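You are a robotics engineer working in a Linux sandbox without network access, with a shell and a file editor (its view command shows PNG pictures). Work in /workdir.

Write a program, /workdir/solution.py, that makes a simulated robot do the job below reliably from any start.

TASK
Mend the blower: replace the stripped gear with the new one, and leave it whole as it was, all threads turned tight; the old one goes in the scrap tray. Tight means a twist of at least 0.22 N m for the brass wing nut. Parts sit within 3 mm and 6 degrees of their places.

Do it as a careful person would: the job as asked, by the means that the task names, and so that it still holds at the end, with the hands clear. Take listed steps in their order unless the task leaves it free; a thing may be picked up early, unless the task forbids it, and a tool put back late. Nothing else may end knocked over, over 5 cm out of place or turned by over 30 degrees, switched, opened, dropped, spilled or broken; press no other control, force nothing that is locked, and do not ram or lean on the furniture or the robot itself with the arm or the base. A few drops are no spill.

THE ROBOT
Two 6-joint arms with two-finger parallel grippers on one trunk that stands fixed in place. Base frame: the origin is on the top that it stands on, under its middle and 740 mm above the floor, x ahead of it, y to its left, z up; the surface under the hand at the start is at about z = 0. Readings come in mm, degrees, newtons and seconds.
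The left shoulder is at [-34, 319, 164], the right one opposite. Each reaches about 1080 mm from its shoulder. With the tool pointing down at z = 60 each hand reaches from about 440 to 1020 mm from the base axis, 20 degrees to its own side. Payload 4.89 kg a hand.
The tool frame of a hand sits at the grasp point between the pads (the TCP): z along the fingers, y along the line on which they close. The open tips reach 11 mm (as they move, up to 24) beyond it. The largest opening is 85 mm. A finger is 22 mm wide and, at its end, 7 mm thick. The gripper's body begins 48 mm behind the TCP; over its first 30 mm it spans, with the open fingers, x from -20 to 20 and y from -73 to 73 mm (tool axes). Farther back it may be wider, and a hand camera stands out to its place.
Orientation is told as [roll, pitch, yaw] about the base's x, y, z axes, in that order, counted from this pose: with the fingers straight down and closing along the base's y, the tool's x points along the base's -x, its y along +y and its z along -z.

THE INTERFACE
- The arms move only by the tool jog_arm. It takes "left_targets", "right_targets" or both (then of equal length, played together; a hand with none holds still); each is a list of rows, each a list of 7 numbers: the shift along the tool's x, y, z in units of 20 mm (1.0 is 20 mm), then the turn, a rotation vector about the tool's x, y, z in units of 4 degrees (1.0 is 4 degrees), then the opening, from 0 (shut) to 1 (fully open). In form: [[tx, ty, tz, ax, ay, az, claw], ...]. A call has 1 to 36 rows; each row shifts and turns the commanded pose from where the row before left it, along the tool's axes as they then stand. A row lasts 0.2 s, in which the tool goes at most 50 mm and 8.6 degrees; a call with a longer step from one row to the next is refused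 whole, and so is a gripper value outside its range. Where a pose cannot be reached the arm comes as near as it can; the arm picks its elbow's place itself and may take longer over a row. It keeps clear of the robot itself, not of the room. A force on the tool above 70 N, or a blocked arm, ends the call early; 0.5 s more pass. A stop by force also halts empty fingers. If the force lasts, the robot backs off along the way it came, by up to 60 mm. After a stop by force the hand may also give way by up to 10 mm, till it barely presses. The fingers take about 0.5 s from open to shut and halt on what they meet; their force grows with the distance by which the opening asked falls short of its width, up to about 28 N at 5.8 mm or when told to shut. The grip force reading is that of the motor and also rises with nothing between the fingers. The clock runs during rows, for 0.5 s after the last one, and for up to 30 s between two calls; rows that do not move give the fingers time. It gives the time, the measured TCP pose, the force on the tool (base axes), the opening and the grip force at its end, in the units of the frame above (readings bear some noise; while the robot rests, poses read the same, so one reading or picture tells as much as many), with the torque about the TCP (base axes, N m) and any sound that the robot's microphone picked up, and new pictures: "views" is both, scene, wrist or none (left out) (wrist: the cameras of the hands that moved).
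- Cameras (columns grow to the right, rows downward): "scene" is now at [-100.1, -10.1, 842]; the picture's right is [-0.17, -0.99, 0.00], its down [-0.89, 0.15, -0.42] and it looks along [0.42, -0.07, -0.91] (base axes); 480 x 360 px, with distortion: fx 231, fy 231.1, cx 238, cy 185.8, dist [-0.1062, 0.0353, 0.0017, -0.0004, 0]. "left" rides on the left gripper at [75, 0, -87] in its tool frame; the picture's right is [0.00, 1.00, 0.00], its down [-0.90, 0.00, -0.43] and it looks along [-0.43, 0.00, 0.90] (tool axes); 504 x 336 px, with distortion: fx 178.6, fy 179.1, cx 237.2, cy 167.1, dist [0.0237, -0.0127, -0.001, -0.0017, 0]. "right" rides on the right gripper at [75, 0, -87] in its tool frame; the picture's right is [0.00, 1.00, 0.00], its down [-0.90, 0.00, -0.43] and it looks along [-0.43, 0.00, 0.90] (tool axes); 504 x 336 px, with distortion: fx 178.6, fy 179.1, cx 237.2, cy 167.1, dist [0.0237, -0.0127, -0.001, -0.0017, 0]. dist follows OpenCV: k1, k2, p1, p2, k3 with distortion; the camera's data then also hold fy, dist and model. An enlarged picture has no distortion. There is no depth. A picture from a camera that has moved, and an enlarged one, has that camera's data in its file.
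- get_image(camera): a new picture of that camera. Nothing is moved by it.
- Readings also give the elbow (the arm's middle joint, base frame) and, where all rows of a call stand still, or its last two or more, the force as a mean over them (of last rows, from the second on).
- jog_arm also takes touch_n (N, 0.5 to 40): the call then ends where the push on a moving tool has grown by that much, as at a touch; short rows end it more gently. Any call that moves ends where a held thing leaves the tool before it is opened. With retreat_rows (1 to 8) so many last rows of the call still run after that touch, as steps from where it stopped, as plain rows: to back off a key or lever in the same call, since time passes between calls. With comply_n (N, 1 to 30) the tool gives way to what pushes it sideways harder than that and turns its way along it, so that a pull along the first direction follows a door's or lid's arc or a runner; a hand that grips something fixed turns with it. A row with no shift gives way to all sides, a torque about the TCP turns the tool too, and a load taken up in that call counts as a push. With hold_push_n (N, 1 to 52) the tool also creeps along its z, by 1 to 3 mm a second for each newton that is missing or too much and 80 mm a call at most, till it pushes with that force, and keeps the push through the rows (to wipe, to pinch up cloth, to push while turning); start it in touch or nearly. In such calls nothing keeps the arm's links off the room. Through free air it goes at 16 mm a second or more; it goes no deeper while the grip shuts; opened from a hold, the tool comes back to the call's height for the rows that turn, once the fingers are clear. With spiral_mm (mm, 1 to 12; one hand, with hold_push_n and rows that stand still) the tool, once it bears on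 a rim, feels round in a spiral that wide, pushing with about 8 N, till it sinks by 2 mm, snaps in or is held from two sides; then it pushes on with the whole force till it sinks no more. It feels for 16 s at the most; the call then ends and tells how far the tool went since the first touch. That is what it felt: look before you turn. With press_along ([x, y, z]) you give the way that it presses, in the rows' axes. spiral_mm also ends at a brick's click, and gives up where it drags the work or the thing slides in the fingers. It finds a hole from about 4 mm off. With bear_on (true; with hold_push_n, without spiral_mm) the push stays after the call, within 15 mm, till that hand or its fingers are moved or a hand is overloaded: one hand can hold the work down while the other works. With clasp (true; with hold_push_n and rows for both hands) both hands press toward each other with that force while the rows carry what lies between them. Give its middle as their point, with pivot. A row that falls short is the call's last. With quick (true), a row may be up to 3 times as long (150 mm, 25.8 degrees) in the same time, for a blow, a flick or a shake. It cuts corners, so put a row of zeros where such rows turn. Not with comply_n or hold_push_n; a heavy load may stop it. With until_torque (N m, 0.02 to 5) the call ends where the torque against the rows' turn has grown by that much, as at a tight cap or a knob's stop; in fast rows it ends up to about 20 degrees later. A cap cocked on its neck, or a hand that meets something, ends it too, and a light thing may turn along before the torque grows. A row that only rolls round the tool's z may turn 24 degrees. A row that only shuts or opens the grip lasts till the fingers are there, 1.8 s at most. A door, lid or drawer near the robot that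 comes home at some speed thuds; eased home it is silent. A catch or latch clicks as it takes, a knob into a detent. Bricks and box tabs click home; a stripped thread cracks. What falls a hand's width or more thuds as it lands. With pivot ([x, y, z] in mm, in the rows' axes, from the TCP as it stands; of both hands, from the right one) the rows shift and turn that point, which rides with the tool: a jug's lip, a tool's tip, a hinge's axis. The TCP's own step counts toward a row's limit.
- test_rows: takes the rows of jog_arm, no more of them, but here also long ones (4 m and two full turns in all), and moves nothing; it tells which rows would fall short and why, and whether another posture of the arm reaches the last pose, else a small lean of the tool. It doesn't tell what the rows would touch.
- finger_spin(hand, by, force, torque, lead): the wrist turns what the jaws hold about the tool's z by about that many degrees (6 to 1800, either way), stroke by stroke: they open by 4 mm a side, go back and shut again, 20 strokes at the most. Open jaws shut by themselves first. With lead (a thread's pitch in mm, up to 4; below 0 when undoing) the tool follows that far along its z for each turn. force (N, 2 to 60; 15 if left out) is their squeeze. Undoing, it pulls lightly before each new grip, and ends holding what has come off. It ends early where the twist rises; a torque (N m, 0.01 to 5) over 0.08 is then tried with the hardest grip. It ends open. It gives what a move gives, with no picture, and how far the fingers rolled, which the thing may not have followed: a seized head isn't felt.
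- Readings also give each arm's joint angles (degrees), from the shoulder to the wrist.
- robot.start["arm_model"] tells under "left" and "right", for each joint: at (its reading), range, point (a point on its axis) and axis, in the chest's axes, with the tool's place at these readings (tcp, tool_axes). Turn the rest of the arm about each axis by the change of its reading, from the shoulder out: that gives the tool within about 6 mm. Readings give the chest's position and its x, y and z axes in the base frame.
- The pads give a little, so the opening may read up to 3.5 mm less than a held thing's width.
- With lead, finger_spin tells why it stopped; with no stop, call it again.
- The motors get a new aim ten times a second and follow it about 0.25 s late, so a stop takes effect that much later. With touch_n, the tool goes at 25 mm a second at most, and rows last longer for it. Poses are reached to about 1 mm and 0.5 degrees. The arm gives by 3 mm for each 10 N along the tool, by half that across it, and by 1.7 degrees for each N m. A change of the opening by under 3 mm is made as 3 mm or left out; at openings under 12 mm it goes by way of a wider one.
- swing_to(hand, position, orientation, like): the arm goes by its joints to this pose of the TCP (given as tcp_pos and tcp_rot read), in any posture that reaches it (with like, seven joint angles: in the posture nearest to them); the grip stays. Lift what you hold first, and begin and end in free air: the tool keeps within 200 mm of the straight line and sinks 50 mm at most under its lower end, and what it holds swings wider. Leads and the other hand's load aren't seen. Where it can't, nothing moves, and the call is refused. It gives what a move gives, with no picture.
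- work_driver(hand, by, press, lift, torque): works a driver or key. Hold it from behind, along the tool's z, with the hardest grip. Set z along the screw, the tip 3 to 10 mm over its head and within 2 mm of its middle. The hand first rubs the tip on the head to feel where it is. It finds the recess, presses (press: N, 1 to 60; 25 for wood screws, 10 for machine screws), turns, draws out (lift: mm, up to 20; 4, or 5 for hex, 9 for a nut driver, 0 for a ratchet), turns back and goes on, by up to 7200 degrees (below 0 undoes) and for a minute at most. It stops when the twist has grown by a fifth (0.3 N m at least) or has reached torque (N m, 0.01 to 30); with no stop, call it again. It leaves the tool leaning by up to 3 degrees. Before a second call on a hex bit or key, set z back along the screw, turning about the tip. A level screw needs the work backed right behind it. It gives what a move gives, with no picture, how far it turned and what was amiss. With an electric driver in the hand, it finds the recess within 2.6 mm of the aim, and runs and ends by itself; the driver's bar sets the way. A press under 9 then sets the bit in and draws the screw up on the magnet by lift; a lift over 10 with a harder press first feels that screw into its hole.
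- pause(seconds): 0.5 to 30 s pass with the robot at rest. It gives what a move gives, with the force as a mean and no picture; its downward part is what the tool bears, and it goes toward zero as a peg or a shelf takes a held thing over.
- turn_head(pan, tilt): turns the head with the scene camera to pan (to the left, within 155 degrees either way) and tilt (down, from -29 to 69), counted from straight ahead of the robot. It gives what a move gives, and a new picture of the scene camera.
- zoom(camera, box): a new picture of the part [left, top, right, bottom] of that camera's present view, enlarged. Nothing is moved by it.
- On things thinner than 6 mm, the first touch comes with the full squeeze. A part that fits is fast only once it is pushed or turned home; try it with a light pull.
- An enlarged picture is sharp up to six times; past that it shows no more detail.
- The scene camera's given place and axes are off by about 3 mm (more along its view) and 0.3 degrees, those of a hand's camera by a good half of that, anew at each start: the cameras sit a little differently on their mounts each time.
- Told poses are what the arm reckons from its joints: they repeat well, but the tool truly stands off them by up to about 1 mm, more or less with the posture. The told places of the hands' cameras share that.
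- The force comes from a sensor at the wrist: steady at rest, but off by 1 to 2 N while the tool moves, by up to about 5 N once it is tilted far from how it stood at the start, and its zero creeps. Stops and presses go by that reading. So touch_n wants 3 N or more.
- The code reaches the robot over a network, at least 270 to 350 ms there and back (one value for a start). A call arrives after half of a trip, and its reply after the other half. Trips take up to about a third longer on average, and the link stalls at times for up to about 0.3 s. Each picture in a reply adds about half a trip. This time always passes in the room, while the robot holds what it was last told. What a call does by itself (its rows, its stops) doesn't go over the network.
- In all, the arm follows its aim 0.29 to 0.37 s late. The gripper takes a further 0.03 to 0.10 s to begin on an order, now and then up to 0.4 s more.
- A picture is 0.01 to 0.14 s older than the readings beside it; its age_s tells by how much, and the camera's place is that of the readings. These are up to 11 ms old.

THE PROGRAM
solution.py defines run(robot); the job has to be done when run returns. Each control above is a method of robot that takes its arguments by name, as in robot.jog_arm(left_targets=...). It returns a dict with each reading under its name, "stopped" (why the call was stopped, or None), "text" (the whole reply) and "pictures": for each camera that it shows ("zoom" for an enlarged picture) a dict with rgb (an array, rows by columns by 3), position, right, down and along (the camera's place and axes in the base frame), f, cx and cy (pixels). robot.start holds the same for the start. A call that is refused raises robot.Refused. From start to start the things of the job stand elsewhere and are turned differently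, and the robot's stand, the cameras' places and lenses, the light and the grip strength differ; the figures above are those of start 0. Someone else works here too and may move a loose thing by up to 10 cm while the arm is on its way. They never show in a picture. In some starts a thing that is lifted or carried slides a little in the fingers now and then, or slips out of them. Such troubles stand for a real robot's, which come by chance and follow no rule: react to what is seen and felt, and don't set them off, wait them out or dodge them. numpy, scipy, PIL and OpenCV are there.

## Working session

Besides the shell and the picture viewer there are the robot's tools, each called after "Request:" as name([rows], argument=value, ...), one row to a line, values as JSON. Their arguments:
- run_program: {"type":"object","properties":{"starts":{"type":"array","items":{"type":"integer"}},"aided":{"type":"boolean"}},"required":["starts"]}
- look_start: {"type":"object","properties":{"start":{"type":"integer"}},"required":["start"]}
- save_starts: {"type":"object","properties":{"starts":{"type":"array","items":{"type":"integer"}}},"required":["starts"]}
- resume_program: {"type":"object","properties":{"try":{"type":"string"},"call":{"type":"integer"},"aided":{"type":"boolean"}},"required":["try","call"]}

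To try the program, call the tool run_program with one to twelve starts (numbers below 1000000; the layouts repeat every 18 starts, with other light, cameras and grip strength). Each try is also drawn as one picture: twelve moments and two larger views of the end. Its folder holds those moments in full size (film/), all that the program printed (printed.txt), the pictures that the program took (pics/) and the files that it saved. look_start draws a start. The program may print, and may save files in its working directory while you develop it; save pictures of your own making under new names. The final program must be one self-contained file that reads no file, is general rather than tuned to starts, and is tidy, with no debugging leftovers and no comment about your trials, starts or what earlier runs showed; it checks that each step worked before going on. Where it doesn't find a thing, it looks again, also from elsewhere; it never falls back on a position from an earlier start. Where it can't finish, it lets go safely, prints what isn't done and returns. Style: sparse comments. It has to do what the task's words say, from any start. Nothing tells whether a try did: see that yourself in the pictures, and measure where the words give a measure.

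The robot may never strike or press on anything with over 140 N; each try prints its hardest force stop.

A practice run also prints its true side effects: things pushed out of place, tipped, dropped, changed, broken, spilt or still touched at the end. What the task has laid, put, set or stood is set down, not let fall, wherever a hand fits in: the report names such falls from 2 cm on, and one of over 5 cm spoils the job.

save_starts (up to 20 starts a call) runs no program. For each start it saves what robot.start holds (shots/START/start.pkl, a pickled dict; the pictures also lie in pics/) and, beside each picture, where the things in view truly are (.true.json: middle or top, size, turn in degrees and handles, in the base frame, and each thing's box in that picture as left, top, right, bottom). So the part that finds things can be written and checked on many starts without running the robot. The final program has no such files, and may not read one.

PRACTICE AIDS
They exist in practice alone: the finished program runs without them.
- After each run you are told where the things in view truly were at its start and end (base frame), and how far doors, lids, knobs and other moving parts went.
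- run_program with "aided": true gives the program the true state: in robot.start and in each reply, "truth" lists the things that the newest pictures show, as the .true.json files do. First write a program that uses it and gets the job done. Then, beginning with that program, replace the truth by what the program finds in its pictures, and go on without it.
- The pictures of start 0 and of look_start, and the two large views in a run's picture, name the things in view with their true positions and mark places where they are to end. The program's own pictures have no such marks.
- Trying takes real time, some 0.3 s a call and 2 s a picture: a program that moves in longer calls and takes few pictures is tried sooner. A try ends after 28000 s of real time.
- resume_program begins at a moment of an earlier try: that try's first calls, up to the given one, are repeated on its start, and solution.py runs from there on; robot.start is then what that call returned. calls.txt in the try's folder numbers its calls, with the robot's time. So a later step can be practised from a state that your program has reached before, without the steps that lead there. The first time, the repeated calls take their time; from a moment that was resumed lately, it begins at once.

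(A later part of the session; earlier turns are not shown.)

```bash
cd /workdir && cat src/g_*.py src/h_*.py
```

```text
# ---------------------------------------------------------------- keeping clear

class Space:
    """Finds poses and ways that keep an arm clear of the robot and of the things on the table."""

    def __init__(self, arms, things):
        self.arms, self.things, self.table = arms, things, None
        self.parked = {}

    def other(self, arm):
        return self.arms[arm is self.arms[0]]

    def note_parked(self, arm):
        self.parked[arm] = np.vstack([arm.links(arm.polar(arm.at)), arm.foot, carried(arm.at, HAND),
                                      carried(arm.at, finger_balls(85))])

    def rooms(self, arm, polar, gap, load, skipped=None, touched=()):
        """What is left of the margins: four on the robot, one for each thing, and the table's last."""
        rooms = np.full(len(self.things) + 5, 1000.0)
        links = arm.links(polar)
        if links is None:
            return -rooms
        T = arm.pose(polar)
        hand, fingers, load = (carried(T, balls) for balls in (HAND, finger_balls(gap), load))
        body, own = np.vstack([links, hand, fingers, load]), np.vstack([links[:10], arm.foot])
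        rooms[:4] = (min(room_between(hand, own), room_between(links[-7:], arm.foot)) - 32,
                     room_between(np.vstack([fingers, load]), own) - 20,
                     room_between(body, MAST) - 15, room_between(body, self.parked[self.other(arm)]) - 25)
        for k, thing in enumerate(self.things, 4):
            if thing.pose is None or thing is skipped:
                continue
            if thing not in touched:
                rooms[k] = thing.distances(body).min() - 5
            elif thing.distances(np.vstack([links, hand])).min() < 0:
                rooms[k] = -1
        if self.table:
            rooms[-1] = self.table.room(np.vstack([links[-5:], hand, fingers, load]))
        return rooms

    def strain(self, arm, T, gap, load=NO_LOAD, skipped=None, touched=()):
        """How ill the pose suits the arm; infinite where it can't be taken."""
        polar = arm.polar(T)
        rooms = self.rooms(arm, polar, gap, load, skipped, touched)
        if rooms[:-1].min() < 0:
            return np.inf
        stretched = arm.links(polar + [0, 25, 0, 0, 0, 0]) is None
        return np.clip(30 - rooms, 0, 60).sum() / 2 + 40 * stretched + (polar[5] / 45) ** 2

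    def vantage(self, arm, point, height, roll=0.0):
        """A pose at that height from which the hand's camera sees the point, or None."""
        best, found = np.inf, None
        for spot in sorted(grid(point, 200, 50), key=lambda s: norm(s - point[:2])):
            polar = arm.polar(frame(*spot, height) @ FLIP)
            for turned in (0, 30, -30, 60, -60):
                cost = norm(spot - point[:2]) / 2 + abs(turned) / 2
                if cost < best:
                    T = arm.pose([*polar[:5], roll + turned])
                    cost += self.strain(arm, T, arm.gap if arm.held else 85, arm.load, arm.held)
                    if cost < best:
                        best, found = cost, T
        return found

    @staticmethod
    def ways(arm, start, goal):
        def lifted(polar, z, out=None):
            polar = np.array([polar[0], out or polar[1], max(polar[2], z + TOOL - arm.base[2]), *polar[3:]])
            while arm.links(polar) is None and polar[1] > 400:
                polar[1] -= 20
            return polar

        yield [start, goal]
        for z in (130, 180, 240, 330, 430):
            yield [start, lifted(start, z), lifted(goal, z), goal]
        for z, out in itertools.product((130, 240, 330, 430), (420, 600, 320)):
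            yield [start, lifted(start, z), lifted(start, z, out), lifted(goal, z, out), lifted(goal, z), goal]

    def routes(self, arm, goal):
        """Ways to the polar goal that keep clear, those with ample room first."""
        start = arm.polar(arm.at)
        state = (arm.gap if arm.held else max(arm.gap, arm.opening), arm.load, arm.held)
        first, last = self.rooms(arm, start, *state), self.rooms(arm, goal, *state)
        least = np.minimum(0, np.minimum(first, last) - 1)
        ample = np.r_[[4] * 4, [22] * len(self.things), 0]
        narrow = []
        for way in self.ways(arm, start, goal) if last[0] > -1000 else ():
            places, run = [start], [0.0]
            for a, b in zip(way, way[1:]):
                length = norm((b - a) * [np.radians(max(a[1], b[1]) + 100), 1, 1, 3, 3, 1.5])
                count = int(np.ceil(length / 20))
                places += [a + (b - a) * (k + 1) / count for k in range(count)]
                run += [run[-1] + length * (k + 1) / count for k in range(count)]
            lack = 0.0
            for place, gone in zip(places, run):
                rooms = self.rooms(arm, place, *state)
                if np.any(rooms[:-1] < least[:-1]) or rooms[0] <= -1000:
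                    break
                wanted = np.minimum(ample, np.minimum(first + 0.3 * gone, last + 0.3 * (run[-1] - gone)))
                lack = max(lack, (wanted - rooms)[:-1].max(), (wanted[-1] - rooms[-1] - 20) / 4)
            else:
                if lack < 3:
                    yield way
                else:
                    narrow.append((lack + run[-1] / 300, way))
        yield from (way for _, way in sorted(narrow, key=lambda item: item[0]))

    def go(self, arm, goal, pace=30.0):
        """Move along a clear way to the goal, a pose or a polar place."""
        polar = arm.polar(goal) if goal.ndim == 2 else goal
        for way in itertools.islice(self.routes(arm, polar), 6):
            if arm.can(way):
                print('  go', arm.name, np.round(arm.pose(polar)[:3, 3]), np.round(polar), len(way), round(max(w[2] for w in way) - 78))  #dbg
                return arm.follow(way, pace)
            print('  refused way', [np.round(w) for w in way])  #dbg
        raise Stuck(f'no clear way for the {arm.name} arm')

    def park(self, arm):
        start = arm.polar(arm.at)
        for swing in (arm.PARK[0], (arm.PARK[0] + start[0]) / 2, start[0]):
            goal = np.r_[swing, arm.PARK[1:]]
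            if norm(goal - start) < 12:
                break
            if next(self.routes(arm, goal), None):
                self.go(arm, goal, pace=45)
                break
        else:
            raise Stuck(f'no clear way to park the {arm.name} arm')
        self.note_parked(arm)

    def free_spots(self, arm, part, shared):
        """Places on the table to lay the part's middle, the roomiest first. Shared ones suit both arms."""
        cells = CELLS[::5, ::5].reshape(-1, 2)
        points = np.c_[cells, np.full(len(cells), 10.0), np.zeros(len(cells))]
        free = [thing.distances(points) for thing in self.things if thing.pose is not None and thing is not part]
        free = np.min([*free, self.table.bare[cell_of(cells)] - 15], axis=0) - part.radius
        score = np.minimum(free, 75) - 0.04 * np.linalg.norm(cells - arm.at[:2, 3], axis=1)
        for one in self.arms:
            away = np.linalg.norm(cells - one.base[:2], axis=1)
            score -= np.maximum(0, np.maximum(480 - away, away - 780)) * (0.6 if one is arm or shared else 0.05)
        score[free < 10] = -np.inf
        while score.max() > -np.inf:
            spot = cells[score.argmax()]
            yield spot
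            score[np.linalg.norm(cells - spot, axis=1) < 50] = -np.inf


# ---------------------------------------------------------------- knowing where things are

LIKELY, SURE = 0.19, 0.32


class Gone(Stuck):
    """A thing isn't where it was last seen."""

    def __init__(self, thing):
        super().__init__(f'the {thing.name} is not where it was')
        self.thing = thing


class Bench:
    """The robot at its table, and what it has seen there."""

    def __init__(self, robot):
        self.link = Link(robot)
        self.arms = [Arm(name, self.link) for name in ('left', 'right')]
        self.arm = None
        self.old, self.new = make_gear('stripped gear', 0.35), make_gear('new gear', 0.5)
        self.cover, self.nut, self.crank = make_cover(), make_nut(), make_crank()
        self.tray, self.leaflet = make_tray(), make_leaflet()
        self.blower = Blower({self.old: self.old.seat, self.cover: self.cover.seat, self.nut: frame(z=NUT_DOWN),
                              self.crank: self.crank.seat @ frame(pitch=3)})
        self.things = [self.blower, self.tray, self.leaflet, self.new, self.old, self.cover, self.nut, self.crank]
        self.space = Space(self.arms, self.things)

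    @property
    def held(self):
        return self.arm and self.arm.held

    def place(self, thing, pose):
        thing.pose = pose
        self.blower.update()

    def use(self, arm):
        """Only one arm works at a time; the other is parked."""
        if self.arm and self.arm is not arm:
            self.space.park(self.arm)
        self.arm = arm

    def standing(self, but):
        """The things that stand by themselves."""
        return [thing for thing in self.things
                if thing.pose is not None and thing not in (but, self.held) and thing not in self.blower.parts]

    def screen(self, thing):
        """What may hide the thing."""
        shape = Shape()
        if self.held is not thing and thing not in self.blower.parts:
            for other in self.standing(thing):
                shape.add(self.blower.rough if other is self.blower else other.shape, other.pose, drawn=False)
            if self.held:
                shape.add(self.held.shape, self.arm.at @ self.arm.hold, drawn=False)
        return shape

    def look(self, thing, pose, margin):
        return self.arm.look(apply(pose, thing.shape.corners), margin, self.screen(thing))

    def overview(self, pan=0):
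        self.use(None)
        return Picture(self.link('turn_head', pan=pan, tilt=66)['pictures']['scene'], np.zeros(6))

    def survey(self):
        for arm in self.arms:
            arm.fold()
            self.space.note_parked(arm)
        self.find(self.blower)
        for arm in self.arms:
            self.space.park(arm)
        whole = self.overview()
        self.space.table = Table(whole, np.vstack([*self.space.parked.values(), MAST]))
        self.find_leaflet(whole)
        for thing in (self.tray, self.new):
            self.find(thing)

    def find_leaflet(self, whole):
        """The leaflet is in the arms' way; it stands where the picture is busiest with print."""
        spots = CELLS[::3, ::3][self.space.table.within[::3, ::3] > 130]
        face = np.array([[z / 2, y, z] for z in np.linspace(25, 240, 6) for y in np.linspace(-185, 185, 9)])
        best = LIKELY
        for pan in (0, -25, 25):
            view = self.overview(pan) if pan else whole
            busy = cv2.blur(np.float32(cv2.cornerMinEigenVal(view.layers[..., 0], 5, 3) > 0.018 ** 2), (9, 9))
            faces = (apply(frame(yaw=yaw), face) + np.c_[spots, np.zeros(len(spots))][:, None] for yaw in range(-90, 91, 10))
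            share = np.max([cv2.remap(busy, np.float32(view.pixels(f)), None, cv2.INTER_LINEAR).mean(1) for f in faces], 0)
            pose, score = search(view, self.leaflet.shape, spots[share >= 0.87 * share.max()], 12, range(-90, 91, 5), tries=8)
            print('leaflet', np.round(pose[:2, 3]), round(yaw_of(pose)), round(score, 2))  #dbg
            if score > best:
                best, self.leaflet.pose = score, pose
            if best > SURE:
                return

    def tiles(self):
        """Places that cover the table between them."""
        on = self.space.table.within > -20 if self.space.table else MIDDLE
        return sorted(CELLS[::45, ::45][on[::45, ::45]], key=lambda cell: norm(cell - [300, 0]))

    def from_above(self, centre):
        """Bring a hand's camera over the place; gives its whole view, or None."""
        for arm in [self.arm] if self.held else sorted(self.arms, key=lambda arm: arm is not self.arm):
            pose = self.space.vantage(arm, centre, 290)
            if pose is not None:
                self.use(arm)
                arm.opening = 0 if arm.held else 85
                self.space.go(arm, pose)
                return Picture(self.link('get_image', camera=arm.name)['pictures'][arm.name], arm.camera.mount)
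        return None

    def lookouts(self, thing):
        """Whole views in which to look for the thing, each with places to comb."""
        if thing.pose is not None:
            last = apply(thing.pose, thing.middle)[:2]
            yield self.from_above(last), [last]
        if not self.held:
            whole = self.overview()
            yield whole, []
            if self.space.table and thing is not self.blower:
                behind = self.blower.pose[:2, 3] + 110 * unit(self.blower.pose[:2, 3] - whole.eye[:2, 3])
                yield self.from_above(behind), [behind]
            yield self.overview(), self.tiles()
            for pan in (30, -30):
                yield self.overview(pan), []
        for tile in self.tiles() if self.space.table else ():
            yield self.from_above(tile), [tile]

    def find(self, thing):
        """Look for the thing on the table, from one place after another."""
        shape = self.blower.rough if thing is self.blower else thing.shape
        step = 8 if thing is self.blower else 4 if thing.radius > 50 else 3
        yaws = np.arange(0, thing.period, 5 if thing.period < 90 else 8)
        for view, places in self.lookouts(thing):
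            if view is None:
                continue
            leads = [(place, 128, SURE) for place in places]
            if thing.colour:
                mask = tints(view, thing.middle[2])[thing.colour] & self.vacant(thing, CELLS)
                leads[:0] = [(CELLS[patch].mean(0), 15 + 0.6 * thing.radius, LIKELY)
                             for patch in patches(mask, thing.radius ** 2 / 6)[:3]]
            for centre, reach, enough in leads:
                spots = grid(centre, reach + norm(thing.middle[:2]), step)
                spots = spots[self.vacant(thing, spots)]
                if not len(spots):
                    continue
                area = np.vstack([ring(reach + thing.radius, z, *centre, n=8) for z in (0, thing.middle[2])])
                if self.arm:
                    picture = self.arm.look(area, 0, self.screen(thing))
                else:
                    picture = self.link.zoom('scene', view, area, 0, self.screen(thing))
                pose, score = search(picture, shape, spots, step, yaws, thing.rest)
                print('find', thing.name, self.arm and self.arm.name, np.round(centre), round(reach), '->', np.round(pose[:2, 3]), round(yaw_of(pose)), round(score, 2))  #dbg
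                if score > enough:
                    return self.place(thing, pose)
        raise Stuck(f'the {thing.name} is nowhere to be seen')

    def vacant(self, thing, spots):
        """Which of the spots are on the table and not taken by something else."""
        flat = spots.reshape(-1, 2)
        free = np.ones(len(flat), bool)
        if self.space.table:
            free &= self.space.table.within[cell_of(flat)] > 0
        for other in self.standing(thing):
            if (thing, other) != (self.tray, self.old):
                free &= other.distances(np.c_[flat, np.full(len(flat), 10.0), np.zeros(len(flat))]) > 3
        return free.reshape(spots.shape[:-1])

    def sight(self, thing, reach=0):
        """Measure the thing with the working hand's camera; it may be off by reach. Gives the picture."""
        picture = self.look(thing, thing.pose, reach + 8)
        pose = thing.pose
        if reach:
            step = 1.5 + thing.radius / 80
            yaws = yaw_of(pose) + np.array([0, -5, 5, -10, 10][:3 if thing.radius > 70 else 5])
            pose, _ = search(picture, thing.shape, grid(pose[:2, 3], reach, step), step, yaws, thing.rest)
        pose = fit([(picture, thing.shape)], pose, [3, 3, 0.3, 0.15, 0.15, 4], about=inv(thing.rest))
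        score = evidence(picture, thing.shape, pose)
        print('  sight', thing.name, step_between(thing.pose, pose), round(score, 2))  #dbg
        if score < LIKELY:
            raise Gone(thing)
        self.place(thing, pose)
        return picture

    def calibrate(self, thing):
        """Find how the hand's camera sits on its mount, from views of the thing at several rolls."""
        arm, pictures, seen = self.arm, [], []
        top = max(thing.shape.corners[:, 2].max(), 60)
        arm.opening = 85
        for roll, above in ((-100, 45), (0, 95), (100, 45)):
            pose = self.space.vantage(arm, apply(thing.pose, thing.shape.corners.mean(0)), top + above, roll)
            if pose is not None:
                self.space.go(arm, pose)
                pictures.append(self.sight(thing, 25))
                seen.append(thing.pose[:2, 3])
        if len(pictures) > 1:
            slopes = np.vstack([np.c_[np.eye(2), -picture.told[:2, :3]] for picture in pictures])
            prior = np.c_[np.zeros((3, 2)), 0.1 * np.eye(3)]
            found = np.linalg.lstsq(np.vstack([slopes, prior]), np.r_[np.ravel(seen), np.zeros(3)], rcond=None)[0]
            mount = arm.camera.mount
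            mount[:3] += found[2:]
            pose = frame(*(found[:2] - seen[-1])) @ thing.pose
            for start in (3.0, 1.0):
                pose = fit([(picture, thing.shape) for picture in pictures], pose, [3, 3, 0.1, 0.1, 0.1, 3], start,
                           inv(thing.rest), mount_doubt=[3, 3, 3, 0.25, 0.25, 0.25])
            print('mount', arm.name, arm.camera.mount, [round(evidence(p, thing.shape, pose), 2) for p in pictures], pose[:3, 3], round(yaw_of(pose), 2), round(tilt_of(pose), 2))  #dbg
            if min(evidence(picture, thing.shape, pose) for picture in pictures) < LIKELY or norm(mount[:3]) > 10:
                mount[:] = 0
                raise Gone(thing)
            self.place(thing, pose)
        arm.calibrated = True

    def sight_on_blower(self, part, turned=0):
        """Measure a part that sits on the blower and may be turned by that much. Gives its pose there."""
        pose = part.pose
        picture = self.look(part, pose, 12)
        if turned:
            yaws = yaw_of(pose) + np.arange(-turned, turned + 1, 120 / part.radius)
            rests = [inv(frame(*pose[:2, 3], 0, yaw_of(pose))) @ pose]
            if part is self.nut:
                rests = [frame(z=self.blower.pose[2, 3] + z) for z in np.linspace(NUT_DOWN, part.seat[2, 3], 5)]
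            found = [search(picture, part.shape, grid(pose[:2, 3], 1, 1), 1.5, yaws, rest, tries=2) for rest in rests]
            pose = max(found, key=lambda one: one[1])[0]
        pose = fit([(picture, part.shape)], pose, [0.5, 0.5, 3, 1.5, 1.5, 4])
        score = evidence(picture, part.shape, pose)
        print('  on blower', part.name, step_between(self.blower.pose @ part.seat, pose), round(score, 2))  #dbg
        if score < LIKELY:
            raise Gone(part)
        self.blower.parts[part] = inv(self.blower.pose) @ pose
        self.blower.update()
        return self.blower.parts[part]

    def sight_held(self):
        """Measure how the part sits in the fingers, where it may have slid or swung."""
        arm, part = self.arm, self.held
        picture = self.look(part, arm.at @ arm.hold, 12)
        tool = picture.told @ inv(arm.bracket)
        best, hold = -1.0, arm.hold
        for x, z, swing in itertools.product((0, -5, 5), (0, 5, -5), (0, -8, 8)):
            pose = nudged(tool, [x, 0, z, 0, swing, 0]) @ arm.hold
            for start in (3.0, 1.5):
                pose = fit([(picture, part.shape)], pose, [2, 0.4, 2, 0.5, 3, 1.5], start, inv(arm.hold))
            score = evidence(picture, part.shape, pose)
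            if score > best:
                best, hold = score, inv(tool) @ pose
            if best > 0.85 * part.clarity:
                break
        print('  held', part.name, step_between(np.eye(4), hold @ inv(arm.hold)), round(best, 2), x, z, swing, arm.gap)  #dbg
        if best < LIKELY or abs(arm.gap - part.width) > 3:
            raise Stuck(f'the {part.name} has slid in the fingers')
        arm.hold = hold
```

```bash
cd /workdir && cat src/i_*.py
```

```text
# ---------------------------------------------------------------- handling the parts

HOVER = 85.0


class Handling(Bench):
    def strain(self, arm, part, pose, grasp, touched):
        """How ill it suits the arm to grip the part there, and to rise with it."""
        tool = pose @ grasp
        slant = 0.0
        if self.blower in touched and part is not self.nut:
            slant = abs(wrap(yaw_of(inv(self.blower.pose) @ tool), 180))
        if slant > 25:
            return np.inf
        poses = [tool, raised(tool, HOVER)]
        if self.blower in touched and part is self.nut:
            poses += [arm.pose([*arm.polar(tool)[:5], roll]) for roll in (-110, -55, 0, 55, 110)]
        load = NO_LOAD if pose is part.pose else carried(inv(grasp), part.balls)
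        return slant / 2 + max(self.space.strain(arm, T, part.opening, load, part, touched) for T in poses)

    def round_about(self, thing):
        """What the fingers may come close to at that thing."""
        return [self.blower, *self.blower.parts] if thing is self.blower or thing in self.blower.parts else [thing]

    def goals(self, part, target):
        if target is self.blower:
            return part.alike(self.blower.pose @ part.seat)
        return [self.tray.pose @ frame(x, 0, 4, yaw) for x in (0, -22, 22) for yaw in range(0, 360, 40)]

    def choose(self, part, target=None):
        """The arm and grasp that serve best to take the part and bring it to the target."""
        best, choice = np.inf, None
        upright = part is self.nut and part in self.blower.parts
        for lean, arm in itertools.product([0] if upright else [0, 8, -8, 15, -15, 22, -22], self.arms):
            extra = 4 * abs(lean) + 25 * (arm is not self.arm) + 15 * (not arm.calibrated)
            for turn in part.turns:
                grasp = part.grasp(turn, lean)
                cost = extra + self.strain(arm, part, part.pose, grasp, self.round_about(part)) if extra < best else best
                if cost < best and target:
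                    cost += min(self.strain(arm, part, goal, grasp, self.round_about(target))
                                for goal in self.goals(part, target))
                if cost < best:
                    best, choice = cost, (arm, grasp)
                    said = arm.name, turn, lean, round(cost)  #dbg
        print('choose', part.name, target and target.name, choice and said)  #dbg
        if not choice and not target:
            raise Stuck(f'the {part.name} is out of reach')
        return choice

    def take_hold(self, part, arm, grasp):
        """Close the fingers on the part, looking at it on the way."""
        seated = part in self.blower.parts
        base = self.blower if seated else part
        self.use(arm)
        if not arm.calibrated:
            self.calibrate(base)
        arm.opening = part.opening
        self.space.go(arm, raised(part.pose @ grasp, HOVER))
        self.sight(base, 25)
        if seated and part is self.crank:
            turn = yaw_of(self.sight_on_blower(part, 10))
            part.seat = frame(*part.seat[:3, 3], turn)
            self.new.seat = frame(*self.new.seat[:3, 3], -GEARING * turn)
        if seated and part is self.nut:
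            local = self.sight_on_blower(part, 90)
            self.blower.parts[part] = frame(z=local[2, 3], yaw=yaw_of(local))
            self.blower.update()
            grasp = min((part.grasp(turn) for turn in part.turns), key=lambda g: abs(arm.polar(part.pose @ g)[5]))
        above = 25 if seated else part.boxes[0, 5]
        arm.settle(raised(part.pose @ grasp, HOVER))
        if arm.creep(above - HOVER, 8, gently=0):
            raise Gone(base)
        if not seated:
            self.sight(part)
        arm.settle(raised(part.pose @ grasp, above))
        if arm.creep((part.pose @ grasp - arm.at)[2, 3], 6, gently=6):
            raise Gone(base)
        arm.settle(part.pose @ grasp)
        arm.idle_twist = arm.reading('moment')[2]
        arm.grip(0)
        print('  gripped', part.name, arm.gap, arm.reading('ft_force'), arm.reading('moment'), step_between(part.pose @ grasp, arm.at))  #dbg
        if abs(arm.gap - part.width) > 2:
            raise Gone(base)
        arm.held, arm.hold = part, inv(grasp)

    def lift(self):
        """Draw the part off the blower or up from the table."""
        arm, part = self.arm, self.held
        drawn = 0.0
        if part in self.blower.parts:
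            drawn = part.draw + 4
            if arm.creep(drawn, 15, gently=0):
                raise Stuck(f'the {part.name} does not come off')
            del self.blower.parts[part]
            self.blower.update()
        arm.move(raised(arm.at, HOVER - drawn))
        self.sight_held()

    def lower(self, goal, gently=20):
        """Go straight down till the load bears; tells how far it then is above the goal."""
        if not self.arm.creep(goal[2, 3] - 8 - self.arm.at[2, 3], 6, gently):
            raise Stuck(f'nothing bears the {self.held.name}')
        return self.arm.at[2, 3] - goal[2, 3]

    def let_go(self):
        arm, part = self.arm, self.held
        self.place(part, arm.at @ arm.hold)
        arm.grip(max(part.opening, min(arm.gap + 10, 85)))
        arm.held = None
        arm.move(raised(arm.at, HOVER))

    def lay_down(self, shared=False, blind=False):
        """Lay the part on a free place. Blind, it isn't known how it sits in the fingers."""
        arm, part = self.arm, self.held
        for spot in itertools.islice(self.space.free_spots(arm, part, shared), 12):
            poses = [frame(*spot, 0, yaw) @ frame(*-part.middle[:2]) @ part.rest for yaw in range(0, 360, 30)]
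            costs = [self.strain(arm, part, pose, inv(arm.hold), []) for pose in poses]
            if min(costs) == np.inf:
                continue
            pose = poses[np.argmin(costs)]
            self.space.go(arm, raised(pose @ inv(arm.hold), HOVER))
            if not blind:
                self.sight_held()
                arm.settle(raised(pose @ inv(arm.hold), HOVER))
            short = self.lower(pose @ inv(arm.hold))
            print('  laid', part.name, round(short, 1))  #dbg
            if short < 5 or blind:
                self.let_go()
                part.pose = pose
                return self.sight(part, 25)
            arm.move(raised(arm.at, HOVER - short))
        raise Stuck(f'no room on the table for the {part.name}')

    def bring(self, target):
        """Carry the part over the target and look at both. Gives the pose where the part is to go."""
        arm, part = self.arm, self.held
        costs = [self.strain(arm, part, goal, inv(arm.hold), self.round_about(target)) for goal in self.goals(part, target)]
        if min(costs) == np.inf:
            raise Stuck(f'the {target.name} is out of reach')

        def over():
            return raised(self.goals(part, target)[np.argmin(costs)] @ inv(arm.hold), HOVER)

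        if part is self.cover:
            # From straight above, the cover would hide the blower.
            asides = [over() @ frame(y=y) for y in (-125, 125)]
            strains = [self.space.strain(arm, T, part.width, arm.load, part) for T in asides]
            if min(strains) < np.inf:
                self.space.go(arm, asides[np.argmin(strains)])
                self.sight(target, 25)
        self.space.go(arm, over())
        self.sight_held()
        if part is not self.cover:
            self.sight(target, 25)
        arm.settle(over())
        return self.goals(part, target)[np.argmin(costs)]

    def push(self, rows=None, **options):
        arm = self.arm
        arm.jog(rows or [arm.row()] * 3, hold_push_n=8, press_along=(-arm.at[2, :3]).tolist(), **options)
        print('  push', len(rows or []), options, arm.reading('ft_force'), self.link.readings['stopped'])  #dbg

    def rock(self):
        """Turn the part to and fro under a light push, so that teeth or flats can drop in."""
        arm = self.arm
        turn = np.r_[0, 0, 0, arm.at[2, :3] * (0.5 if self.held is self.cover else 2.5)]
        self.push([arm.row(turn * way) for way in [1] * 4 + [-1] * 8 + [1] * 6 + [-1] * 2])

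    def feel(self):
        """Feel round for the hole."""
        self.push(spiral_mm=3)

    def slide_on(self, pose):
        """Slide the part down onto the blower, to that pose."""
        arm, part = self.arm, self.held
        goal = pose @ inv(arm.hold)
        if arm.creep(part.draw + 5 - HOVER, 6, gently=0):
            raise Stuck(f'the {part.name} met something over the blower')
        arm.settle(raised(goal, part.draw + 5))
        for remedy in (self.push, self.feel, self.rock, self.feel, self.rock, None):
            short = self.lower(goal, gently=HOVER)
            print('  lowered', part.name, round(short, 2), arm.reading('ft_force'), arm.reading('moment'), step_between(goal, arm.at))  #dbg
            if -4 < short < 3:
                self.blower.parts[part] = inv(self.blower.pose) @ pose
                return self.let_go()
            if short < 0 or not remedy:
                raise Stuck(f'the {part.name} does not go on')
            remedy()


# ---------------------------------------------------------------- the wing nut

PITCH, FORK, TIGHT = 1.25, 21.0, 0.3


class Threading(Handling):
    def roll_rows(self, by, pace=22.5):
        count = int(np.ceil(abs(by) / pace))
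        return [self.arm.row([0, 0, 0, 0, 0, by / count]) for _ in range(count)]

    def stroke_left(self, way):
        """How far the hand may still roll clockwise (way 1) or the other way (-1)."""
        return 90 - way * self.arm.side * self.arm.polar(self.arm.at)[5]

    def stroke(self, by, pace, **options):
        """Turn the nut, following the thread; tells whether that ended early."""
        arm = self.arm
        rows = self.roll_rows(by, pace)
        rows.insert(len(rows) // 2, arm.row([0, 0, PITCH * by / 360, 0, 0, 0]))
        stopped = arm.jog(rows + [arm.row()], **options)
        print('  stroke', round(by), arm.reading('ft_force'), arm.reading('moment'), arm.at[:3, 3], arm.gap, stopped)  #dbg
        if abs(arm.gap - self.nut.width) > 2:
            raise Stuck('the wing nut has turned in the fingers')
        return bool(stopped)

    def reset_fingers(self, roll, opening):
        """Let go of the nut, roll the hand and close it again to that opening."""
        arm = self.arm
        arm.opening = self.nut.opening
        rows = [arm.row(), *self.roll_rows(roll), arm.row()]
        arm.opening = opening
        if arm.jog(rows + [arm.row()]) or abs(arm.gap - (opening or self.nut.width)) > 3:
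            raise Stuck('the wing nut was missed')

    def threaded(self):
        """Whether the nut holds against a light pull."""
        arm = self.arm
        before = arm.rest()
        arm.jog([arm.row([0, 0, -2.5, 0, 0, 0])] + [arm.row()] * 4)
        pull = (before - arm.reading('ft_force'))[2]
        print('  pull', before, round(pull, 1), arm.at[:3, 3])  #dbg
        arm.jog([arm.row([0, 0, 2.5, 0, 0, 0]), arm.row()])
        return pull > 2.8

    def nut_height(self):
        return (inv(self.blower.pose) @ self.arm.at @ self.arm.hold)[2, 3]

    def unscrew(self):
        pace = 6.0
        for _ in range(22):
            if self.stroke_left(-1) > 5:
                self.stroke(-self.stroke_left(-1), pace)
                pace = 22.5
            if self.nut_height() > self.nut.seat[2, 3] - 1.2 and not self.threaded():
                return
            self.reset_fingers(180, 0)
        raise Stuck('the wing nut does not come off')

    def run_down(self):
        """Turn the nut down, slowly on the last turns; tells whether the twist rose."""
        self.arm.jog([self.arm.row([0, 0, 0.6, 0, 0, 0])])
        while self.nut_height() > NUT_DOWN - 3:
            pace = 22.5 if self.nut_height() > NUT_DOWN + 1.5 else 7.5
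            if self.stroke_left(1) > 5 and self.stroke(self.stroke_left(1), pace, until_torque=0.12):
                return True
            self.reset_fingers(-180, 0)
        return False

    def tighten(self):
        """Lay the fingers across the wings, where they can't slide off, and turn till the twist stays over the mark."""
        arm, twists = self.arm, [0.0]
        self.reset_fingers(-65 if self.stroke_left(-1) > 45 else 115, FORK)
        while min(twists[-2:]) < TIGHT:
            if len(twists) > 30:
                raise Stuck('the wing nut does not get tight')
            arm.jog(self.roll_rows(3.5 if twists[-1] < TIGHT / 2 else 2) + [arm.row()] * 3)
            twists.append(arm.reading('moment')[2] - arm.idle_twist)
            print('   twist', round(arm.polar(arm.at)[5], 1), arm.reading('ft_force'), arm.reading('moment'), arm.gap, self.link.readings['stopped'])  #dbg
        print('  twists', np.array(twists), arm.idle_twist, arm.gap)  #dbg


# ---------------------------------------------------------------- the job

class Job(Threading):
    def pick(self, part, target=None):
        if self.held is part:
            return
        choice = self.choose(part, target)
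        if not choice:
            self.pick(part)
            self.lay_down(shared=True)
            choice = self.choose(part, target) or self.choose(part)
        self.take_hold(part, *choice)
        if part is self.nut and part in self.blower.parts:
            self.unscrew()
        self.lift()

    def put_aside(self, part):
        if part in self.blower.parts or self.held is part:
            self.pick(part)
            self.lay_down()

    def scrap(self, part):
        if self.held is not part and np.all(np.abs((inv(self.tray.pose) @ part.pose)[:3, 3]) < [50, 35, 10]):
            return
        self.pick(part, self.tray)
        pose = self.bring(self.tray)
        short = self.lower(pose @ inv(self.arm.hold))
        print('  in tray', round(short, 1))  #dbg
        if short > 6:
            raise Stuck(f'the {part.name} is not on the floor of the tray')
        self.let_go()
        self.sight(self.tray)

    def sits(self, part):
        """Whether the part is seen in its place on the blower."""
        self.sight(self.blower, 10)
        local = self.sight_on_blower(part)
        return norm((local - part.seat)[:3, 3]) < 2.5 and tilt_of(local) < 5.5

    def put_on(self, part):
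        if part in self.blower.parts:
            self.put_aside(part)
        self.pick(part, self.blower)
        self.slide_on(self.bring(self.blower))
        if not self.sits(part):
            raise Stuck(f'the {part.name} does not sit in its place')

    def screw_on(self, nut):
        if nut not in self.blower.parts:
            self.put_on(nut)
        self.take_hold(nut, *self.choose(nut))
        bears = self.run_down()
        if bears:
            self.tighten()
        self.blower.parts[nut] = frame(z=NUT_DOWN)
        self.let_go()
        self.sight(self.blower, 10)
        if self.sight_on_blower(nut, 90)[2, 3] > NUT_DOWN + 2.5:
            self.put_aside(nut)
            raise Stuck('the wing nut did not go down the thread')
        if not bears:
            raise Stuck('the wing nut is not tight yet')

    def free_hand(self):
        """Get the hand up and clear. A part that is still on the blower is left there."""
        arm, part = self.arm, self.held
        if part in self.blower.parts and part is not self.nut and arm.gap > 3:
            arm.creep(-part.draw - 8, 4, gently=part.draw + 8)
        if not part or part in self.blower.parts or arm.gap < 3:
            arm.held = None
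            arm.grip(arm.opening or min(85.0, arm.gap + 10))
        if arm.at[2, 3] < 230:
            arm.creep(min(HOVER, 240 - arm.at[2, 3]), 25, gently=0)

    def recover(self, trouble):
        """Come back to a state in which the place of every thing is known."""
        part = self.held
        if self.arm:
            last = self.arm.at @ self.arm.hold if part else None
            self.free_hand()
        if part and not self.held and part not in self.blower.parts:
            part.pose = frame(*last[:2, 3], 0, yaw_of(last))
            self.find(part)
        elif isinstance(trouble, Gone):
            self.blower.parts.pop(trouble.thing, None)
            self.blower.update()
            self.find(trouble.thing)
        elif self.held:
            self.lay_down(blind=True)

    def attempt(self, step, part):
        trouble = None
        for _ in range(6):
            try:
                if trouble:
                    self.recover(trouble)
                return step(part)
            except Stuck as again:
                print(f'Trouble: {again}.')
                trouble = again
        raise trouble

    def steps(self):
        return [('take off the crank', self.put_aside, self.crank), ('take off the wing nut', self.put_aside, self.nut),
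                ('take off the cover', self.put_aside, self.cover), ('scrap the stripped gear', self.scrap, self.old),
                ('put on the new gear', self.put_on, self.new), ('put on the cover', self.put_on, self.cover),
                ('tighten the wing nut', self.screw_on, self.nut), ('put on the crank', self.put_on, self.crank)]

    def withdraw(self):
        """Set down whatever is held, and park."""
        if self.arm and self.held:
            self.free_hand()
        if self.held:
            try:
                self.lay_down(blind=True)
            except Stuck:
                if self.held:
                    self.arm.creep(-self.arm.at[2, 3], 4)
                    self.let_go()
        self.use(None)


def run(robot):
    job = Job(robot)
    steps = job.steps()
    try:
        job.survey()
        while steps:
            job.attempt(*steps[0][1:])
            del steps[0]
        print('The blower is mended.')
    except Stuck as trouble:
        print(f'Giving up, as {trouble}. Not done: {", ".join(step[0] for step in steps)}.')
    try:
        job.withdraw()
    except Stuck as trouble:
        print(f'The hands are not parked, as {trouble}.')
```

```bash
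cd /workdir && cat dev/lib.py dev/harness.py dev/harvest.py dev/build.py dev/ed.py dev/t_plan.py
```

```text
import glob, pickle, json, sys, time
for _f in sorted(glob.glob('/workdir/src/*.py')): exec(compile(open(_f).read(), _f, 'exec'))
def load(f): return pickle.load(open(f,'rb'))
def truths(i):
    T={}
    for f in glob.glob(f'/workdir/shots/{i}/pics/*.true.json'):
        for t in json.load(open(f))['things']: T[t['name']]=t
    return T
def sheet(ims,cols,out='/tmp/m.png'):
    ims=[i if i.ndim==3 else np.dstack([i]*3) for i in ims]
    h=max(i.shape[0] for i in ims); w=max(i.shape[1] for i in ims)
    W=np.zeros((h*((len(ims)+cols-1)//cols),w*cols,3),np.uint8)
    for k,i in enumerate(ims): W[h*(k//cols):h*(k//cols)+i.shape[0],w*(k%cols):w*(k%cols)+i.shape[1]]=i
    cv2.imwrite(out,W)
def overlay(p,items,up=1,gamma=0.65):
    im=cv2.resize((255*(p.rgb/max(np.percentile(p.rgb,99.5),1)).clip(0,1)**gamma).astype(np.uint8)[...,::-1],None,fx=up,fy=up,interpolation=cv2.INTER_CUBIC)
    for shape,T in items:
        _,uv,_=p.trace(shape,T,700)
        for u,v in (uv+0.5)*up-0.5: cv2.circle(im,(int(round(u)),int(round(v))),1 if up>1 else 0,(255,0,255),-1)
    return im
def label(im,t):
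    im=np.ascontiguousarray(im); cv2.putText(im,t,(4,16),0,0.5,(0,255,255),1); return im
def loadlog(d):
    log=load(d if d.endswith('.pkl') else f'/workdir/runs/{d}/log.pkl')
    for _,_,r in log:
        if isinstance(r,dict):
            for p in (r.get('pictures') or {}).values():
                if 'png' in p: p['rgb']=cv2.imdecode(np.frombuffer(p.pop('png'),np.uint8),1)
    return log
np.set_printoptions(precision=2, suppress=True, linewidth=200)
def sightings(pattern='*'):
    for f in sorted(glob.glob(f'/workdir/dev/h/{pattern}.pkl')):
        recs=load(f)
        for r in recs:
            r['run']=f.split('/')[-1][:-4]; sc=Shape(); sc.solids=r['solids']; r['pic']=Picture(r['data'],r['mount'],sc)
        yield from recs
def part_named(n): return {'cover':make_cover,'wing nut':make_nut,'crank':make_crank}.get(n,lambda:make_gear(n,.5))()
def blower_of(r): return Blower({part_named(n):l for n,l in r['parts'].items()})


# ================= dev harness
import pickle as _pk, time as _time, os as _os, traceback as _tb
_real_run = run
class _Rec:
    def __init__(s, robot):
        s.robot, s.Refused, s.log, s.past, s.n = robot, robot.Refused, [], [], 0
        s.start = robot.start
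        if REPLAY:
            old = _inflate(_pk.load(open(REPLAY[0], 'rb'))); s.start = old[0][2]; s.past = old[1:REPLAY[1] + 1]
        s.log.append(('start', {}, s.start))
    def __getattr__(s, name):
        def call(**k):
            s.n += 1
            if s.past:
                n0, k0, r = s.past.pop(0)
                assert n0 == name, ('replay diverged', s.n, n0, name)
                s.log.append((n0, k0, r))
            else:
                try: r = getattr(s.robot, name)(**k)
                except s.Refused as e: r = e
                s.log.append((name, k, r if isinstance(r, dict) else str(r)))
            if not isinstance(r, dict): raise s.Refused(str(r))
            return r
        return call
import builtins as _b
_rec = None
def print(*a, **k):
    t = next((e[2]['time'] for e in _rec.log[::-1] if isinstance(e[2], dict) and 'time' in e[2]), 0) if _rec else 0
    head = f'[{_rec.n if _rec else 0} {t:.0f}s]'
    with open('dbg.txt', 'a') as f: _b.print(head, *a, file=f)
    if str(a[0])[:4] in ('Trou', 'Givi', 'The ', 'real'): _b.print(head, *a, **k)
def run(robot):
    global _rec
    np.set_printoptions(precision=2, suppress=True, linewidth=200)
    _rec = _Rec(robot); t0 = _time.time()
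    try: _real_run(_rec)
    except Exception: print('Trouble BUG', _tb.format_exc())
    finally:
        for _, _, r in _rec.log:
            if isinstance(r, dict):
                for p in (r.get('pictures') or {}).values():
                    if isinstance(p.get('rgb'), np.ndarray): p['png'] = cv2.imencode('.png', p.pop('rgb'))[1].tobytes()
        _pk.dump(_rec.log, open('log.pkl', 'wb'))
        print('real', round(_time.time() - t0), 'cpu', round(_time.process_time()))
def _inflate(log):
    for _, _, r in log:
        if isinstance(r, dict):
            for p in (r.get('pictures') or {}).values():
                if 'png' in p: p['rgb'] = cv2.imdecode(np.frombuffer(p.pop('png'), np.uint8), 1)
    return log
"""harvest.py RUN... : replay logs with their own solution.py and keep what each sighting worked on."""
import sys, os, pickle, glob, io, contextlib, numpy as np
for d in sys.argv[1:]:
    d=os.path.basename(d.rstrip('/')); os.makedirs('/tmp/h',exist_ok=True); os.chdir('/tmp/h')
    src=open(f'/workdir/runs/{d}/solution.py').read()
    G={}; exec(src,G); G['REPLAY']=(f'/workdir/runs/{d}/log.pkl',10**6)
    out=[]; B=G['Bench']; last={}
    look=B.look
    def look2(self,thing,pose,margin):
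        p=look(self,thing,pose,margin); last['p']=p; last['mount']=p.mount.copy(); return p
    B.look=look2
    def wrapit(name):
        f=getattr(B,name)
        def g(self,*a,**k):
            thing=a[0] if a else self.held
            rec=dict(kind=name,name=thing.name,arm=self.arm.name,args=a[1:],prior=thing.pose.copy() if thing.pose is not None else None,calibrated=self.arm.calibrated,
                     parts={p.name:l.copy() for p,l in self.blower.parts.items()},held=self.held and self.held.name,
                     hold=None if self.arm.hold is None else self.arm.hold.copy(),bracket=self.arm.bracket,blower=self.blower.pose.copy(),gap=self.arm.gap)
            try: return f(self,*a,**k)
            finally:
                p=last['p']; n=G['_rec'].n
                rec.update(n=n,data=G['_rec'].log[n][2]['pictures']['zoom'].copy(),mount=last['mount'],solids=p.screen.solids,pose=thing.pose.copy(),hold2=None if self.arm.hold is None else self.arm.hold.copy())
                out.append(rec)
        setattr(B,name,g)
    for n in ('sight','sight_on_blower','sight_held'): wrapit(n)
    class R:
        class Refused(Exception): pass
        start=None
    with contextlib.redirect_stdout(io.StringIO()): G['run'](R)
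    pickle.dump(out,open(f'/workdir/dev/h/{d}.pkl','wb')); print(d,len(out))
"""build.py [final | dev] [extra.py] [log.pkl N]"""
import glob, sys, re
a=sys.argv[1:]
src=''.join(open(f).read() for f in sorted(glob.glob('/workdir/src/*.py')))
if a[0]=='final':
    src=''.join(l for l in src.splitlines(True) if not l.rstrip().endswith('#dbg'))
else:
    rest=a[1:]
    if rest and rest[0].endswith('.py'): src+='\n\n'+open(rest.pop(0)).read()
    src+='\nREPLAY = %r\n'%((rest[0],int(rest[1])) if rest else None,)+open('/workdir/dev/harness.py').read()
open('/workdir/solution.py','w').write(src)
compile(src,'solution.py','exec'); print(len(src.splitlines()),'lines')
def sub(f,a,b,n=1):
    f='/workdir/src/'+[x for x in __import__('os').listdir('/workdir/src') if x.startswith(f)][0]
    s=open(f).read(); assert s.count(a)>=1,(f,a); open(f,'w').write(s.replace(a,b) if n==0 else s.replace(a,b,n))
from lib import *
LAY=load('lay.pkl')
L=loadlog('011_start54')
class R:
    Refused=Exception
    start=L[0][2]
import io,contextlib
for i in range(18):
    T=LAY[i]; J=Job(R); J.link.readings=L[5][2]
    for a in J.arms: J.space.note_parked(a)
    J.place(J.blower,frame(*T['brass wing nut']['centre'][:2],0,T['brass wing nut']['yaw']))
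    J.new.pose=frame(*T['new gear']['centre'][:2],0,T['new gear']['yaw'])
    t=T['scrap tray']; J.tray.pose=frame(*(t.get('top') or t['centre'])[:2],0,t['yaw'])
    t=T['leaflet']; J.leaflet.pose=frame(*t['centre'][:2],0,t['yaw']+90)@frame(-96.5)
    t0=time.time(); f=io.StringIO()
    with contextlib.redirect_stdout(f):
        for part,tg in ((J.crank,None),(J.nut,None),(J.cover,None),(J.old,J.tray),(J.new,J.blower)):
            c=J.choose(part,tg)
            if c: J.arm=c[0]; c[0].calibrated=True
            else: J.choose(part,None)
            if part in J.blower.parts: del J.blower.parts[part]; part.pose=None; J.blower.update()
    print(i,f.getvalue().replace('choose ','').replace(' None (',' (').replace('\n',' | ').replace("'",''),round(time.time()-t0,1))
```

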